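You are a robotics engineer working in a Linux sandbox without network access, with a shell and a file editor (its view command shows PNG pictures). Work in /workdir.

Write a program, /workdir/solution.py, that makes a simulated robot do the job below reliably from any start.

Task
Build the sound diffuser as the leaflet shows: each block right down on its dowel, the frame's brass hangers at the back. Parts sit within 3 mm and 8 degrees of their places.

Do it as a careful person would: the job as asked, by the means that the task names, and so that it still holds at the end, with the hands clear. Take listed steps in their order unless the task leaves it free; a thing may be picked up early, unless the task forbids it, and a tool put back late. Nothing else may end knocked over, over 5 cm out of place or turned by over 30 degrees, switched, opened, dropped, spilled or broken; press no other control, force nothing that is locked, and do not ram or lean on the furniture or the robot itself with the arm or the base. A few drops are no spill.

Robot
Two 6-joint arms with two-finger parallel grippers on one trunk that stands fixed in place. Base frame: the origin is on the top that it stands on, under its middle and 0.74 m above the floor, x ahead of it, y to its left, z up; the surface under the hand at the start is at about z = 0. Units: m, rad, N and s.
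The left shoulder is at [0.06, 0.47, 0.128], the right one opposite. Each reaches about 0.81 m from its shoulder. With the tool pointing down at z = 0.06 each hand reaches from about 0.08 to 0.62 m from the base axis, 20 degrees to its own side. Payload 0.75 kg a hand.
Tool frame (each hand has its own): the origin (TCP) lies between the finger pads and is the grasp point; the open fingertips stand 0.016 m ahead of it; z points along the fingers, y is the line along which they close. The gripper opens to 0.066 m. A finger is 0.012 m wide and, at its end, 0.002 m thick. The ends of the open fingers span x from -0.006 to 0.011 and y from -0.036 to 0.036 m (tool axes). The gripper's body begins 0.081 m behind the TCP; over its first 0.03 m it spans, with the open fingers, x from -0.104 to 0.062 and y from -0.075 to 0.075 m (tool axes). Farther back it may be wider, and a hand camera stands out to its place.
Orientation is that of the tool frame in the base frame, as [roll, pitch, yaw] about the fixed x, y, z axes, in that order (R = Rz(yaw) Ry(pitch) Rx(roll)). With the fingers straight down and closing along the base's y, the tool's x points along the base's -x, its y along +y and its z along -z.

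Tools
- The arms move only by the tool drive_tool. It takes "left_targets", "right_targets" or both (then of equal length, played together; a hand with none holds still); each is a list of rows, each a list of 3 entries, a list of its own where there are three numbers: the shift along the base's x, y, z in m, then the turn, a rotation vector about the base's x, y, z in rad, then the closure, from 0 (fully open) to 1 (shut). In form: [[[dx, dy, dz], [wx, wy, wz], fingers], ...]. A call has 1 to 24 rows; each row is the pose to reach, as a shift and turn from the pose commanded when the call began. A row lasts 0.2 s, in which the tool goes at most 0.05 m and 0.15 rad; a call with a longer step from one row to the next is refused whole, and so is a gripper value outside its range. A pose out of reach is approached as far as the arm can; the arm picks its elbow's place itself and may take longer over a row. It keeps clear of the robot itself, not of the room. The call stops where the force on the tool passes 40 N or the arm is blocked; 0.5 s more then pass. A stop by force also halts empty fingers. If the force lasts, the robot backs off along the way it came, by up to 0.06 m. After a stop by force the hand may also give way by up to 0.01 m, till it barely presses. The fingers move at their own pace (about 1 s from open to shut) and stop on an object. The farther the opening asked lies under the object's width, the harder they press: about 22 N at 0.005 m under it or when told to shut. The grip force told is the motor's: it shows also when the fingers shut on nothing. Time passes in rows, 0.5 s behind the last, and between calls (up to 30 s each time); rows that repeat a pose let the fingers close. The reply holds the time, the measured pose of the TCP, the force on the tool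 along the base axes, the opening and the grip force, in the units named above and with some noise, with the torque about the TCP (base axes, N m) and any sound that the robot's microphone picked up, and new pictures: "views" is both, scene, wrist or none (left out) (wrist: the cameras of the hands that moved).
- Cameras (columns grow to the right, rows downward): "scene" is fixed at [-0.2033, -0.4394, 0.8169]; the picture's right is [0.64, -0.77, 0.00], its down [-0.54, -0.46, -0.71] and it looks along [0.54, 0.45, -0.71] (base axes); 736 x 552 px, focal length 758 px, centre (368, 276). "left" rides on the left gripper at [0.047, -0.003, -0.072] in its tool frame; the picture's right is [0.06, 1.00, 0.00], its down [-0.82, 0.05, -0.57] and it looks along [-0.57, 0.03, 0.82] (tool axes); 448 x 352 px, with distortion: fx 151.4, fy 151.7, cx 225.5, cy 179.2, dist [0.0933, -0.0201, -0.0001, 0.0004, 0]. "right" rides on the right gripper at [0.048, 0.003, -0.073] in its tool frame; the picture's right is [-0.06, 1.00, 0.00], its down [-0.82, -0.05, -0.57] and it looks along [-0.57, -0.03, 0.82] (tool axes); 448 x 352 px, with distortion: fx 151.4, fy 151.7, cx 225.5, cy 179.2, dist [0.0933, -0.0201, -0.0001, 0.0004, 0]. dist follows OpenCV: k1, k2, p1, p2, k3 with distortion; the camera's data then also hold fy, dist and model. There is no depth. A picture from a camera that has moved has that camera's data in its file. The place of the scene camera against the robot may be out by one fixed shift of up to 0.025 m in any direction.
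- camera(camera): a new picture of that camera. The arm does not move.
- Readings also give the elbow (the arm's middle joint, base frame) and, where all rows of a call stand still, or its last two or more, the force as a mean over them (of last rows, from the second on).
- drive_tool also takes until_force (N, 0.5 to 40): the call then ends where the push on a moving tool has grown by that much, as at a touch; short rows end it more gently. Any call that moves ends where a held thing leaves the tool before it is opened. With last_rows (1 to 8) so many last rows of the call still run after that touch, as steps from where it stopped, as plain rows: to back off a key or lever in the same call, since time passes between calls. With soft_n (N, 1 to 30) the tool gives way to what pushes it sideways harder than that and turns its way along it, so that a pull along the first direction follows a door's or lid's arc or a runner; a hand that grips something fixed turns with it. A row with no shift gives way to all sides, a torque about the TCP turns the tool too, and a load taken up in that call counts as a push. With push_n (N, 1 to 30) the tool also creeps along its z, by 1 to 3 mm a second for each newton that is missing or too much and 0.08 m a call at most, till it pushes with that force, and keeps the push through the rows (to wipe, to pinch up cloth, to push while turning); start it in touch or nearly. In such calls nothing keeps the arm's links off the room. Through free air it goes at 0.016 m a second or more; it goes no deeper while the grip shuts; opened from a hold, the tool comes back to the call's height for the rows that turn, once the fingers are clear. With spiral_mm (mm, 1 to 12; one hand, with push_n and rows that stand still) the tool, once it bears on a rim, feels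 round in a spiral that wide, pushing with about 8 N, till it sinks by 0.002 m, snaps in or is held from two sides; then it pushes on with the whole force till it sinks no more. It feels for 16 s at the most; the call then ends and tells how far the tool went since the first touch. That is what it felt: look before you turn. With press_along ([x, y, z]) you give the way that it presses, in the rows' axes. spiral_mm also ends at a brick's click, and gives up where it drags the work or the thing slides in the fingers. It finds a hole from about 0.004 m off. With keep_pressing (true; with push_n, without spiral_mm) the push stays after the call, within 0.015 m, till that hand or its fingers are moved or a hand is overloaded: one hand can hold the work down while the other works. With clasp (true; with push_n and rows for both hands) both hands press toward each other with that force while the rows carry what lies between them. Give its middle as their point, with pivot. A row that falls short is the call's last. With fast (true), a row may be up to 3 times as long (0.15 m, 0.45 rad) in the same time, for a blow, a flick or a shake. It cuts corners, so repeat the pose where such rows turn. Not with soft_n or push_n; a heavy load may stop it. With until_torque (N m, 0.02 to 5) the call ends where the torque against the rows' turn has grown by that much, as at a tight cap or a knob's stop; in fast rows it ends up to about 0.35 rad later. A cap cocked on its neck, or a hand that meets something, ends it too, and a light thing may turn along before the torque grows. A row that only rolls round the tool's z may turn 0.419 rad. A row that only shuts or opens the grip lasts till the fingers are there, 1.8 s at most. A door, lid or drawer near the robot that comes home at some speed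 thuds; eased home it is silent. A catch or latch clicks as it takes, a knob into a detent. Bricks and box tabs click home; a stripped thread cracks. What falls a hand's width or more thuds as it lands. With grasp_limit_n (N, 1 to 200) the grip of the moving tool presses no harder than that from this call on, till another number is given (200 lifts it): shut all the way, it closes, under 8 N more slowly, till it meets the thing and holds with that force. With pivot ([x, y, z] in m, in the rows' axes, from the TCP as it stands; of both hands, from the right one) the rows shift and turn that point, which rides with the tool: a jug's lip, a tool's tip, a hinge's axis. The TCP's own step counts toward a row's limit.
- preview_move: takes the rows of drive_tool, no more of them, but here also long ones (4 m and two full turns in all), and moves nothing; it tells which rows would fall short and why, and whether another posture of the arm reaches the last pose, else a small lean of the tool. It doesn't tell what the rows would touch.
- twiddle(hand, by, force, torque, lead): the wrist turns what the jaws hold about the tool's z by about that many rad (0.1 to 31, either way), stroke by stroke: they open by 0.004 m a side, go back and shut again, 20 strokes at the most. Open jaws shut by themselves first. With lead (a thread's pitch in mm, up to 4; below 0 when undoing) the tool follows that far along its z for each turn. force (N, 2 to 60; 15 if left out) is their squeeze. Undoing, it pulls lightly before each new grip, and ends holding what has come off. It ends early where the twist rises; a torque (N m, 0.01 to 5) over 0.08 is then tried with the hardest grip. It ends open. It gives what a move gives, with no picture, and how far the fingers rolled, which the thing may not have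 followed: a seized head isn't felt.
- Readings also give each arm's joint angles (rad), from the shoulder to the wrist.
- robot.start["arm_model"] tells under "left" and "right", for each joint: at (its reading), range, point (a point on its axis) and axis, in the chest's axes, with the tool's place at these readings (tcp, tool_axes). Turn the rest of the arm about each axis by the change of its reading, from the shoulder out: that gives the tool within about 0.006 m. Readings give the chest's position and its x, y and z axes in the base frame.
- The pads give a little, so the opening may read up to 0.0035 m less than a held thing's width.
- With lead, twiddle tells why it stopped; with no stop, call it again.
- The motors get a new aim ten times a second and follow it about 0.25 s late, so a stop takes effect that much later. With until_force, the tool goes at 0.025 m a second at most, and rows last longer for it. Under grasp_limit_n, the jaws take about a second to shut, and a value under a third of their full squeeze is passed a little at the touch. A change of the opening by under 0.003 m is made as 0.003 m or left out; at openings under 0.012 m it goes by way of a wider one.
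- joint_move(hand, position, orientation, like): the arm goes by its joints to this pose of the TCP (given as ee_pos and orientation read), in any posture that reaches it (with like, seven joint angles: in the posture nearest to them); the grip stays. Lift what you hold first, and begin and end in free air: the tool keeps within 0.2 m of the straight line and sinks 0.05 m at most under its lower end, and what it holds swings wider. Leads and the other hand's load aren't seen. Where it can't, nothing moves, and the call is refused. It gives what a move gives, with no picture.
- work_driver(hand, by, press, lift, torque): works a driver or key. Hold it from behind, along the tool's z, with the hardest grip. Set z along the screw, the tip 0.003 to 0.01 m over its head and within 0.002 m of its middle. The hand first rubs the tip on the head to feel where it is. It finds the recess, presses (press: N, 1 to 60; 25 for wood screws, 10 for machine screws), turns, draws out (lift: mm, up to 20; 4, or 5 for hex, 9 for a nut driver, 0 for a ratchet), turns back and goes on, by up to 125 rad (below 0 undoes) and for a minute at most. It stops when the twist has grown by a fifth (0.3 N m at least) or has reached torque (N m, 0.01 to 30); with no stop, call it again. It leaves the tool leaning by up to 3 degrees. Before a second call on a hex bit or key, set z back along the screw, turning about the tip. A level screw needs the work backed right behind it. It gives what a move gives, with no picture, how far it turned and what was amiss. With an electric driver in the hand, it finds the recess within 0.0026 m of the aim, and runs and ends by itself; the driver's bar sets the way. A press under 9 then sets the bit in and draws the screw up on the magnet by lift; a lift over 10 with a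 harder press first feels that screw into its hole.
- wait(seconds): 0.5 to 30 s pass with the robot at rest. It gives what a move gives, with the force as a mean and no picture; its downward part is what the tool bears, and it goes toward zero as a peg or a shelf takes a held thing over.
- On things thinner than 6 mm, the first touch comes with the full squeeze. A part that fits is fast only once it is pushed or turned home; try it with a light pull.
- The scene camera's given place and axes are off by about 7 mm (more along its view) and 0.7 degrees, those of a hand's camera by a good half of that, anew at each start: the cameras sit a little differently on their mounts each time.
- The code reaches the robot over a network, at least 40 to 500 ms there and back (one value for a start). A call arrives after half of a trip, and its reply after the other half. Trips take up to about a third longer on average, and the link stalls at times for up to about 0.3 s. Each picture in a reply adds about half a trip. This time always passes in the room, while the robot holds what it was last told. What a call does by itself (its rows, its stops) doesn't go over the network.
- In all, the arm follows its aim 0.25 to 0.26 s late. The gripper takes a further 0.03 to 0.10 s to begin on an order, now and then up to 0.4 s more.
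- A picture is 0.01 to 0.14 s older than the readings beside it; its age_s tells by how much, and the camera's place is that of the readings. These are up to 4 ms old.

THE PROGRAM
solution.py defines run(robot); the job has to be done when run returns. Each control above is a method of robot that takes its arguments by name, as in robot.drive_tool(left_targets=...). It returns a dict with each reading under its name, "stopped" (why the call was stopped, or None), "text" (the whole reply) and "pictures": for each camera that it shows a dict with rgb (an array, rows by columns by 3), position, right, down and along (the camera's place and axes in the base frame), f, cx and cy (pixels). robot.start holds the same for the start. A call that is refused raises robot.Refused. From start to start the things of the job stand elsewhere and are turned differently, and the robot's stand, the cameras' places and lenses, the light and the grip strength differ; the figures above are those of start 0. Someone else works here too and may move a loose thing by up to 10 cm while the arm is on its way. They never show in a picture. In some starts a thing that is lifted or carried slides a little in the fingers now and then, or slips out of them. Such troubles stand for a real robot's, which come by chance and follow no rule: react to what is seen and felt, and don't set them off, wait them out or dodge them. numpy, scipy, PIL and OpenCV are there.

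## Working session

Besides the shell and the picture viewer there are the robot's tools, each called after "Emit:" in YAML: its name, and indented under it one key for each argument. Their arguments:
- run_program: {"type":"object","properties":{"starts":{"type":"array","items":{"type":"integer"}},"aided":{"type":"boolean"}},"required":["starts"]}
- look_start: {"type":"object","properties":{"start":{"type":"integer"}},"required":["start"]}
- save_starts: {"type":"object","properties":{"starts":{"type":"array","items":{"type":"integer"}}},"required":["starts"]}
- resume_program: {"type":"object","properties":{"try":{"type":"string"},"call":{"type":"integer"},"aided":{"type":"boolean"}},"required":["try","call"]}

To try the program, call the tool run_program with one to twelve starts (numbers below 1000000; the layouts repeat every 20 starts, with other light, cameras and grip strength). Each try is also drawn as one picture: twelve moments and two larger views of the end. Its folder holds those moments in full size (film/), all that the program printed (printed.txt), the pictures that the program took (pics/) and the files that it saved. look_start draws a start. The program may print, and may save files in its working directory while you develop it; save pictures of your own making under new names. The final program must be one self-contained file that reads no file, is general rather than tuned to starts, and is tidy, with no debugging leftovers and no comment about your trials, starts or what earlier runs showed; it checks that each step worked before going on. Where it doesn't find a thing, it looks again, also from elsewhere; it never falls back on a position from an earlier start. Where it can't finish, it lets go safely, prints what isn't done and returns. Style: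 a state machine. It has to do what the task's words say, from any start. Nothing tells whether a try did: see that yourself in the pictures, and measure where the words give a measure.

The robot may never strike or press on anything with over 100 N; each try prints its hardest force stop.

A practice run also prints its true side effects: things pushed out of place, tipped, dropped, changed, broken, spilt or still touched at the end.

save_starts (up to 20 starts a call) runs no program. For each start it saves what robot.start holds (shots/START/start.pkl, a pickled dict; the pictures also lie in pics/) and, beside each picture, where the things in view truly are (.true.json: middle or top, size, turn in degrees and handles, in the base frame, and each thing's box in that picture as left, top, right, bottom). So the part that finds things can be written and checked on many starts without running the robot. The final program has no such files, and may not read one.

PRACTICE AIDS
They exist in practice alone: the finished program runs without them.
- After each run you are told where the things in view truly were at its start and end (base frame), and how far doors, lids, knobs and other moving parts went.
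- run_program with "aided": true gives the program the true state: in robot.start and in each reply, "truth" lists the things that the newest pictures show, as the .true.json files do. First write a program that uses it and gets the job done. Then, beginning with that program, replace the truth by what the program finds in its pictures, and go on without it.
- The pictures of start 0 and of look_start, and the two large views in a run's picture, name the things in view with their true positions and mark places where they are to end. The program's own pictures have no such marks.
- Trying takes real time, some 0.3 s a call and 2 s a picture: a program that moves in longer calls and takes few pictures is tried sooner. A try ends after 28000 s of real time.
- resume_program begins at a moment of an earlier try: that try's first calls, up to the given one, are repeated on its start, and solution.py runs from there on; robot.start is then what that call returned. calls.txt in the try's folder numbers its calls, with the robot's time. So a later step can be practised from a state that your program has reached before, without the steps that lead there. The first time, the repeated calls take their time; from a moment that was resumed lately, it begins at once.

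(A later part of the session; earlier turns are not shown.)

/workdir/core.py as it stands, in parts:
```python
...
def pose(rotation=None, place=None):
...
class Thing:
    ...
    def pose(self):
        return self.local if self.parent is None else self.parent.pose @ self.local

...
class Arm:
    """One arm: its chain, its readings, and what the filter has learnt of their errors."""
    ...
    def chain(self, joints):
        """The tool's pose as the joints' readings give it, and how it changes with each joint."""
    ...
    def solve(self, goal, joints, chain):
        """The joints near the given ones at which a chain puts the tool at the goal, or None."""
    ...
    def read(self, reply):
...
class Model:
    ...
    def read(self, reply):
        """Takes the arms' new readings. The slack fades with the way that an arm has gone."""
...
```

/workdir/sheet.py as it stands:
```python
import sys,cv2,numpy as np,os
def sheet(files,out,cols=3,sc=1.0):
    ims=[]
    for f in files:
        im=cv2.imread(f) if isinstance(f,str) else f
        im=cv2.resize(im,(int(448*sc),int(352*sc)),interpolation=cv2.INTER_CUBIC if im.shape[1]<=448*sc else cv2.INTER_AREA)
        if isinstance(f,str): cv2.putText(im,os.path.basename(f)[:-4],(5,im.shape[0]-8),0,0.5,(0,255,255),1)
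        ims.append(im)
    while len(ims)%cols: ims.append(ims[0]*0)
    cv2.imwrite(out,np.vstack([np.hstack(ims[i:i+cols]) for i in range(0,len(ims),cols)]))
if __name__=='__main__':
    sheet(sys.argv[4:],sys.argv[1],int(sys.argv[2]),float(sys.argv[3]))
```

View /workdir/v/a.png

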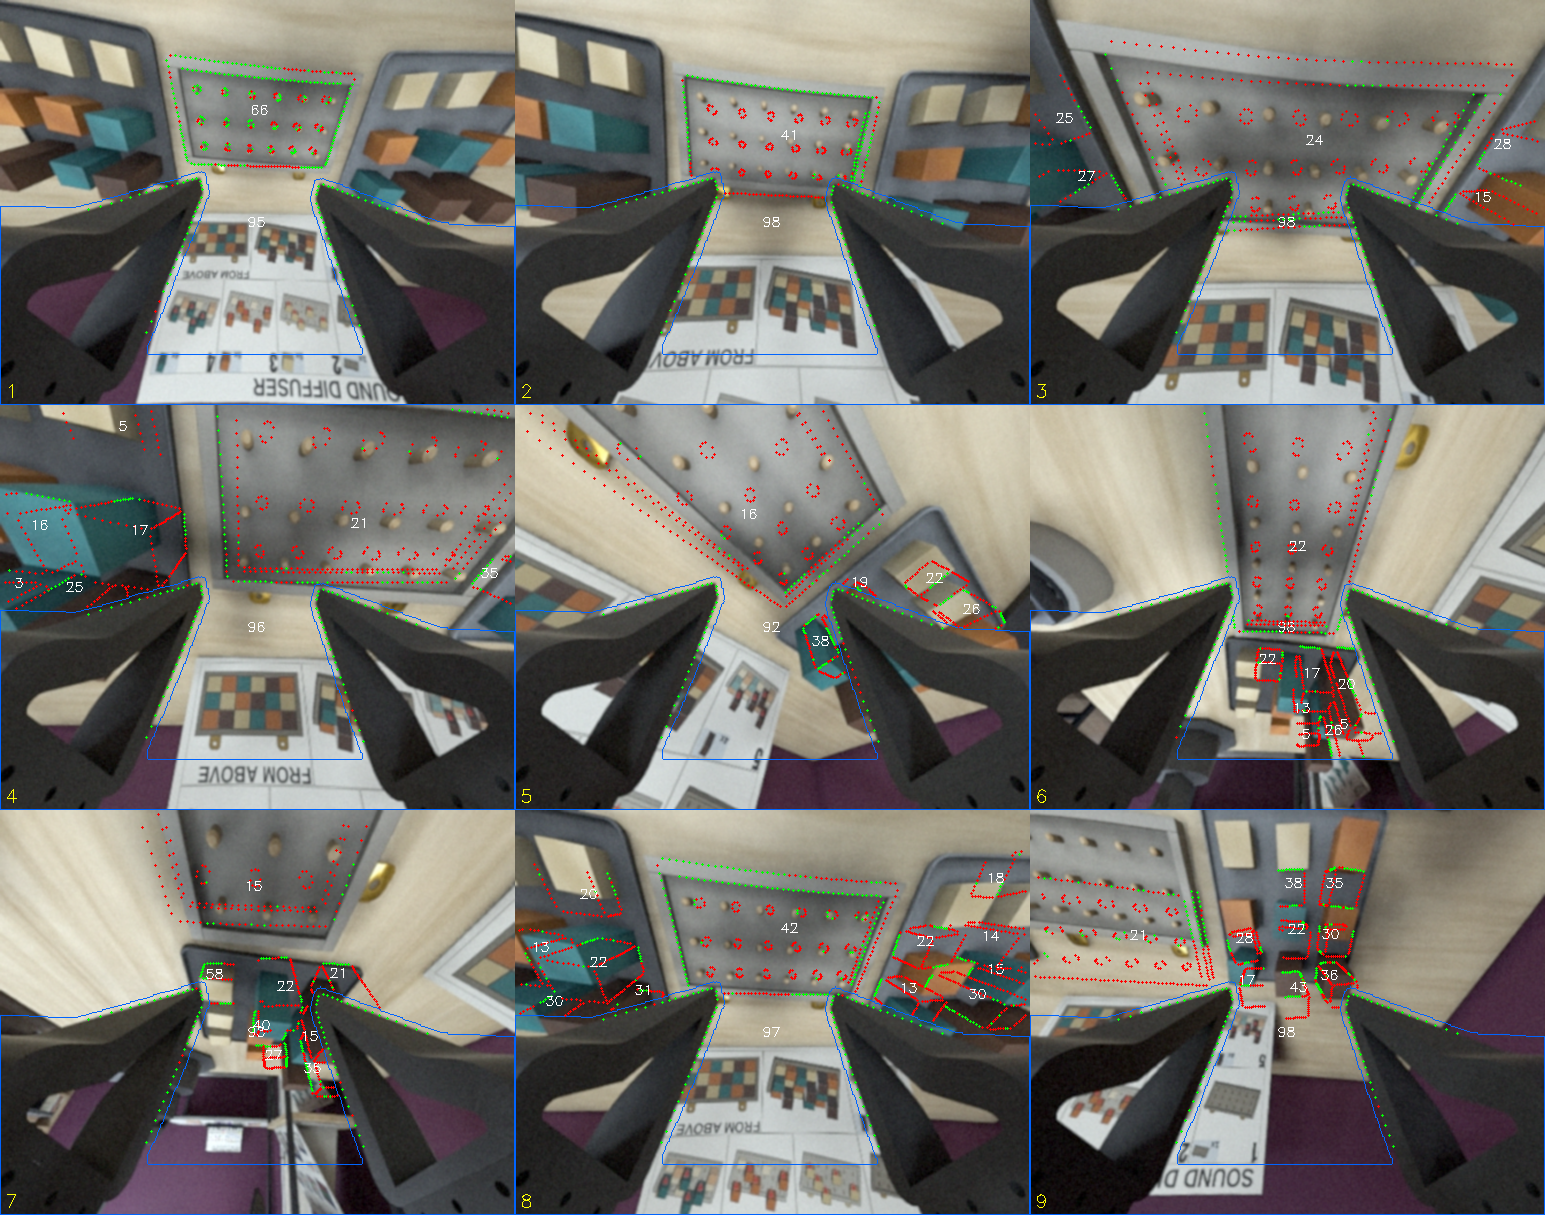

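```bash
cd /workdir; cat > k2.py <<'EOF'
import sys,pickle
from core import *
np.set_printoptions(suppress=True,linewidth=170,precision=1)
for run in ['004_start0','005_start1','005_start4','005_start14']:
    st,LOG=pickle.load(open(f'runs/{run}/log.pkl','rb'))
    arms={h:Arm(h,st) for h in('left','right')}
    D={h:[] for h in arms}
    for L in LOG:
        a=arms[L['h']]; q0=a.joints.copy(); a.read(L['r']); qc=a.solve(pose(L['R'],L['p']),a.joints,a.chain)
        if qc is None: continue
        J=a.chain(a.joints)[1]; tau=J.T@np.r_[a.force,L['r'][L['h']+'_torque']]
        D[L['h']].append(np.r_[qc-a.joints,tau,a.joints-q0])
    for h in D:
        d=np.array(D[h])
        if len(d)<5: continue
        out=[]
        for j in range(6):
            A=np.c_[d[:,j],np.ones(len(d))]; c=np.linalg.lstsq(A,d[:,6+j],rcond=None)[0]
            up=d[:,12+j]>.02; dn=d[:,12+j]<-.02
            out.append('K%.0f off%.1f r%.2f|%.1f(%.1f) %.1f(%.1f)'%(-c[0],-c[1]/c[0]*1e3,np.std(d[:,6+j]-A@c),d[up,j].mean()*1e3,d[up,j].std()*1e3,d[dn,j].mean()*1e3,d[dn,j].std()*1e3))
        print(run,h,len(d)); print('   '+'\n   '.join(out))
EOF
python3 k2.py 2>/dev/null; ls runs/005_start14/pics | tail -20
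```

```text
004_start0 left 86
   K20 off-5.6 r0.22|-3.0(1.4) -6.4(6.2)
   K6 off25.7 r0.47|0.6(5.9) -12.3(10.9)
   K147 off0.1 r0.71|5.5(5.6) -7.4(7.2)
   K-3 off9.9 r0.10|-6.8(0.0) 17.9(0.0)
   K-66 off-7.4 r0.60|-3.3(4.6) -11.6(5.1)
   K1 off-2.9 r0.02|-3.1(2.8) -6.4(7.5)
005_start1 left 21
   K-1 off13.8 r0.25|2.4(4.2) 2.7(6.8)
   K2 off111.4 r0.30|5.0(6.6) -13.0(11.5)
   K68 off22.6 r0.95|24.4(10.0) 8.7(10.7)
   K9 off-6.6 r0.08|-1.5(2.7) -5.3(2.5)
   K-14 off-44.7 r0.85|-26.9(8.8) -29.5(6.0)
   K0 off-19.5 r0.02|11.9(5.3) 7.8(8.9)
005_start1 right 17
   K14 off-1.8 r0.18|-0.4(4.8) -3.0(0.6)
   K4 off30.3 r0.24|-1.8(5.6) -10.0(3.5)
   K89 off12.9 r1.08|12.2(8.8) 5.8(6.3)
   K8 off1.6 r0.10|10.5(0.5) -4.7(0.1)
   K-18 off-33.2 r0.88|-18.5(3.5) -19.6(5.3)
   K-0 off21.2 r0.02|6.3(4.8) -1.6(3.1)
005_start4 left 21
   K8 off-0.4 r0.19|2.7(3.0) -0.2(2.5)
   K2 off107.8 r0.34|2.9(6.3) -14.4(11.7)
   K107 off16.1 r1.03|14.3(10.6) 10.0(5.0)
   K16 off-2.8 r0.11|0.4(2.1) -2.5(3.9)
   K2 off46.9 r0.93|-22.5(2.9) -27.7(5.0)
   K2 off6.6 r0.02|8.5(2.3) 2.3(5.6)
005_start4 right 17
   K-50 off-0.8 r0.24|-1.8(2.0) 0.8(1.4)
   K-17 off-15.8 r0.27|1.4(3.0) -6.1(11.5)
   K138 off0.0 r0.71|7.8(4.1) -11.7(4.0)
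   K4 off8.5 r0.10|7.3(0.2) -4.7(0.3)
   K-27 off-23.4 r0.90|-7.9(2.9) -15.0(7.5)
   K-2 off2.1 r0.02|3.2(2.8) -0.1(3.7)
005_start14 left 21
   K-7 off-6.5 r0.21|2.7(5.0) -1.3(4.0)
   K-6 off-62.7 r0.44|-4.4(7.0) -19.0(10.3)
   K74 off11.5 r1.15|13.5(4.4) 1.3(8.4)
   K24 off2.6 r0.10|5.9(2.3) 0.2(3.2)
   K-33 off-21.0 r0.84|-10.0(4.8) -17.4(4.3)
   K0 off-6.0 r0.02|7.4(4.1) 1.0(3.8)
005_start14 right 17
   K22 off-2.0 r0.14|1.2(2.5) -5.8(0.1)
   K-8 off-13.3 r0.46|1.0(2.5) -13.1(7.8)
   K120 off2.3 r0.57|12.2(5.4) -5.4(3.7)
   K3 off-0.1 r0.07|10.1(8.8) -1.3(0.7)
   K-27 off-21.0 r0.60|-10.3(3.8) -18.4(4.0)
   K-1 off-0.1 r0.02|0.7(2.6) -7.6(4.8)
038_right.json
038_right.png
039_right.json
039_right.png
041_right.json
041_right.png
042_right.json
042_right.png
042_scene.json
042_scene.png
045_right.json
045_right.png
047_right.json
047_right.png
048_right.json
048_right.png
049_right.json
049_right.png
051_right.json
051_right.png
```

```bash
cd /workdir; python3 sheet.py v/s.png 3 0.7 shots/{6,10,14,16,3,8}/pics/000_scene.png; ls runs/005_start14/film; python3 - <<'EOF'
import pickle
for s in range(20):
    st=pickle.load(open(f'/workdir/shots/{s}/start.pkl','rb'))
    import json,glob
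    T={}
    for f in glob.glob(f'/workdir/shots/{s}/pics/*.true.json'):
        d=json.load(open(f))
        for t in (d if isinstance(d,list) else d.get('things',[])):
            T[(t['name'],tuple(t.get('centre',t.get('middle',[0]))))]=t
    fr=[k[1] for k in T if 'frame' in k[0]]; b=[k[1] for k in T if 'block' in k[0]]
    L=[p for p in b if p[1]>.1]; R=[p for p in b if p[1]<.1]
    rng=lambda P:'x %.2f..%.2f y %.2f..%.2f'%(min(p[0] for p in P),max(p[0] for p in P),min(p[1] for p in P),max(p[1] for p in P)) if P else ''
    print(s,fr,[T[k]['yaw'] for k in T if 'frame' in k[0]],len(L),rng(L),len(R),rng(R),[round(x,2) for x in st['left_ee_pos']],[round(x,2) for x in st['right_ee_pos']])
EOF
```

```text
00_0s.png
01_6s.png
02_19s.png
03_25s.png
04_32s.png
05_44s.png
06_52s.png
07_65s.png
08_71s.png
09_74s.png
10_88s.png
11_90s.png
0 [(0.303, 0.054, 0.016)] [-92.0] 8 x 0.25..0.40 y 0.27..0.42 7 x 0.26..0.40 y -0.29..-0.15 [0.4, 0.6, 0.2] [0.41, -0.43, 0.25]
1 [(0.313, 0.093, 0.016)] [-88.0] 8 x 0.25..0.40 y 0.30..0.45 7 x 0.26..0.42 y -0.24..-0.10 [0.35, 0.05, 0.21] [0.35, -0.23, 0.22]
2 [(0.307, 0.109, 0.016)] [-83.0] 8 x 0.26..0.40 y 0.32..0.46 7 x 0.26..0.41 y -0.25..-0.08 [0.37, 0.65, 0.21] [0.34, -0.3, 0.3]
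3 [(0.327, 0.118, 0.016)] [-82.0] 7 x 0.26..0.40 y 0.32..0.46 8 x 0.26..0.41 y -0.25..-0.10 [0.35, 0.05, 0.21] [0.32, -0.27, 0.3]
4 [(0.316, 0.09, 0.016)] [-89.0] 8 x 0.24..0.40 y 0.31..0.46 7 x 0.26..0.40 y -0.24..-0.10 [0.34, 0.08, 0.21] [0.28, -0.22, 0.31]
5 [(0.311, 0.101, 0.016)] [-81.0] 8 x 0.26..0.40 y 0.32..0.46 7 x 0.26..0.40 y -0.24..-0.10 [0.38, 0.65, 0.21] [0.41, -0.31, 0.22]
6 [(0.201, 0.015, 0.016)] [-84.0] 8 x 0.16..0.30 y 0.21..0.37 7 x 0.16..0.31 y -0.34..-0.20 [0.4, 0.47, 0.2] [0.32, -0.45, 0.34]
7 [(0.328, 0.106, 0.016)] [-87.0] 8 x 0.25..0.40 y 0.31..0.45 7 x 0.26..0.40 y -0.25..-0.10 [0.38, 0.65, 0.2] [0.39, -0.29, 0.22]
8 [(0.309, 0.109, 0.016)] [-85.0] 8 x 0.25..0.40 y 0.31..0.45 7 x 0.25..0.39 y -0.25..-0.11 [0.34, 0.08, 0.21] [0.43, -0.29, 0.22]
9 [(0.322, 0.102, 0.016)] [-92.0] 8 x 0.24..0.40 y 0.32..0.46 7 x 0.26..0.40 y -0.26..-0.10 [0.28, 0.06, 0.27] [0.28, -0.22, 0.31]
10 [(0.288, 0.112, 0.016)] [97.0] 8 x 0.25..0.40 y 0.32..0.46 7 x 0.25..0.40 y -0.24..-0.10 [0.34, 0.09, 0.25] [0.35, -0.31, 0.22]
11 [(0.31, 0.113, 0.016)] [-96.0] 8 x 0.26..0.40 y 0.32..0.46 7 x 0.26..0.40 y -0.24..-0.09 [0.34, 0.07, 0.21] [0.28, -0.21, 0.3]
12 [(0.33, 0.06, 0.016)] [-90.0] 8 x 0.25..0.39 y 0.26..0.40 7 x 0.26..0.40 y -0.28..-0.13 [0.39, 0.61, 0.2] [0.41, -0.4, 0.24]
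13 [(0.26, 0.127, 0.016)] [-100.0] 8 x 0.20..0.35 y 0.34..0.48 7 x 0.21..0.35 y -0.22..-0.08 [0.34, 0.08, 0.21] [0.3, -0.19, 0.29]
14 [(0.28, 0.06, 0.016)] [-90.0] 8 x 0.20..0.35 y 0.26..0.41 7 x 0.21..0.35 y -0.28..-0.13 [0.4, 0.47, 0.2] [0.35, -0.4, 0.3]
15 [(0.319, 0.103, 0.016)] [-93.0] 8 x 0.26..0.40 y 0.31..0.46 7 x 0.26..0.40 y -0.24..-0.10 [0.34, 0.09, 0.25] [0.32, -0.27, 0.26]
16 [(0.261, 0.051, 0.016)] [-85.0] 8 x 0.19..0.34 y 0.24..0.40 7 x 0.21..0.35 y -0.29..-0.14 [0.4, 0.47, 0.2] [0.3, -0.29, 0.35]
17 [(0.323, 0.112, 0.016)] [-86.0] 7 x 0.25..0.39 y 0.30..0.46 8 x 0.26..0.40 y -0.24..-0.10 [0.35, 0.07, 0.21] [0.29, -0.21, 0.31]
18 [(0.329, 0.104, 0.016)] [-83.0] 8 x 0.26..0.40 y 0.31..0.46 7 x 0.26..0.40 y -0.24..-0.10 [0.34, 0.09, 0.22] [0.33, -0.25, 0.24]
19 [(0.302, 0.108, 0.016)] [-90.0] 8 x 0.25..0.40 y 0.32..0.46 7 x 0.26..0.40 y -0.24..-0.10 [0.38, 0.65, 0.2] [0.3, -0.19, 0.3]
```

View /workdir/v/s.png

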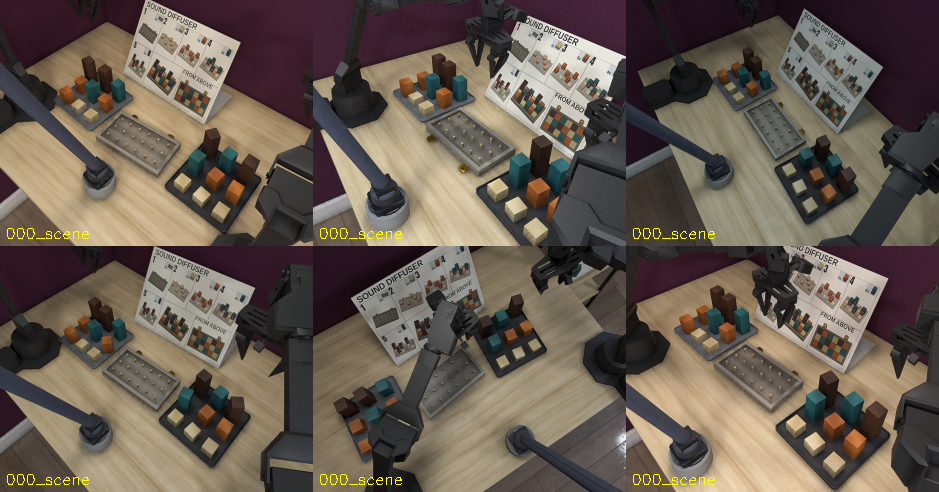

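```bash
cd /workdir; df -h . | tail -1; python3 - <<'EOF'
import pickle,numpy as np
np.set_printoptions(suppress=True,precision=3,linewidth=150)
st=pickle.load(open('shots/0/start.pkl','rb'))
for h in('left','right'):
    m=st['arm_model'][h]
    for k in m: print(k,np.array(m[k]).tolist())
print(st.keys()); print(st['pictures']['left'].keys())
EOF
grep -n "" runs/005_start1/calls.txt | head -8
```

```text
/dev/vda        252G  1.6G   80G   2% /
at [-0.36617, 0.03438, 0.0, 1.63328, -0.00157, 1.50255, -0.3632]
range [[-3.05433, 3.05433], [-1.81514, 1.22173], [0.0, 0.0], [0.03491, 3.10669], [-3.05433, 3.05433], [-1.8326, 2.19911], [-3.05433, 3.05433]]
point [[0.06, 0.47, -0.048], [0.06, 0.47, 0.0], [0.06, 0.47, 0.0], [0.1252, 0.495, 0.2978], [0.3111, 0.5663, 0.2785], [0.404, 0.6019, 0.2688], [0.4012, 0.601, 0.1641]]
axis [[0.0, 0.0, -1.0], [-0.358, 0.9337, 0.0], [0.0, 0.0, 0.0], [-0.358, 0.9337, 0.0], [-0.9293, -0.3564, 0.0967], [-0.3579, 0.9338, 0.0015], [0.0272, 0.0088, 0.9996]]
slides [False, False, False, False, False, False, False]
tcp [0.3986, 0.6002, 0.0691]
tool_axes [[-0.9996, -0.0036, 0.0264], [-0.0038, 1.0, -0.0087], [-0.0264, -0.0088, -0.9996]]
at [0.11083, -0.00559, 0.0, 1.51669, -0.0007, 1.64393, 0.10804]
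range [[-3.05433, 3.05433], [-1.81514, 1.22173], [0.0, 0.0], [0.03491, 3.10669], [-3.05433, 3.05433], [-1.8326, 2.19911], [-3.05433, 3.05433]]
point [[0.06, -0.47, -0.048], [0.06, -0.47, 0.0], [0.06, -0.47, 0.0], [0.1175, -0.4636, 0.3004], [0.316, -0.4415, 0.3123], [0.4152, -0.4305, 0.3182], [0.4138, -0.4307, 0.2135]]
axis [[0.0, 0.0, 1.0], [-0.1106, 0.9939, 0.0], [0.0, 0.0, 0.0], [-0.1106, 0.9939, 0.0], [0.9921, 0.1104, 0.0596], [-0.1105, 0.9939, -0.0007], [-0.0134, -0.0022, -0.9999]]
slides [False, False, False, False, False, False, False]
tcp [0.4126, -0.4309, 0.1185]
tool_axes [[-0.9999, -0.002, 0.0126], [-0.002, 1.0, -0.0022], [-0.0126, -0.0022, -0.9999]]
dict_keys(['stopped', 'text', 'time_s', 'left_ee_pos', 'left_orientation', 'left_contact_force', 'left_torque', 'left_opening', 'left_grasp_force', 'left_joint angles', 'left_elbow', 'right_ee_pos', 'right_orientation', 'right_contact_force', 'right_torque', 'right_opening', 'right_grasp_force', 'right_joint angles', 'right_elbow', 'chest position', 'chest axes', 'pictures', 'arm_model'])
dict_keys(['position', 'right', 'down', 'along', 'f', 'cx', 'cy', 'fy', 'dist', 'model', 'age_s', 'rgb'])
1:1 2.0 s drive_tool
2:2 3.5 s drive_tool
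3:3 5.0 s drive_tool
4:4 6.5 s drive_tool
5:5 8.0 s drive_tool
6:6 10.1 s drive_tool
7:7 14.6 s drive_tool
8:8 16.1 s drive_tool
```

```bash
cd /workdir; python3 - <<'EOF'
import cv2,numpy as np,glob
a=cv2.imread(sorted(glob.glob('runs/005_start1/pics/*scene.png'))[-1]); b=cv2.imread('runs/005_start1/film.png'); print(a.shape,b.shape)
fs=sorted(glob.glob('runs/005_start4/film/*.png')); im=[cv2.imread(f) for f in fs]; print(im[0].shape)
cv2.imwrite('v/s.png',np.hstack([im[3],im[8]]))
EOF
```

```text
(552, 736, 3) (1000, 1280, 3)
(400, 640, 3)
```

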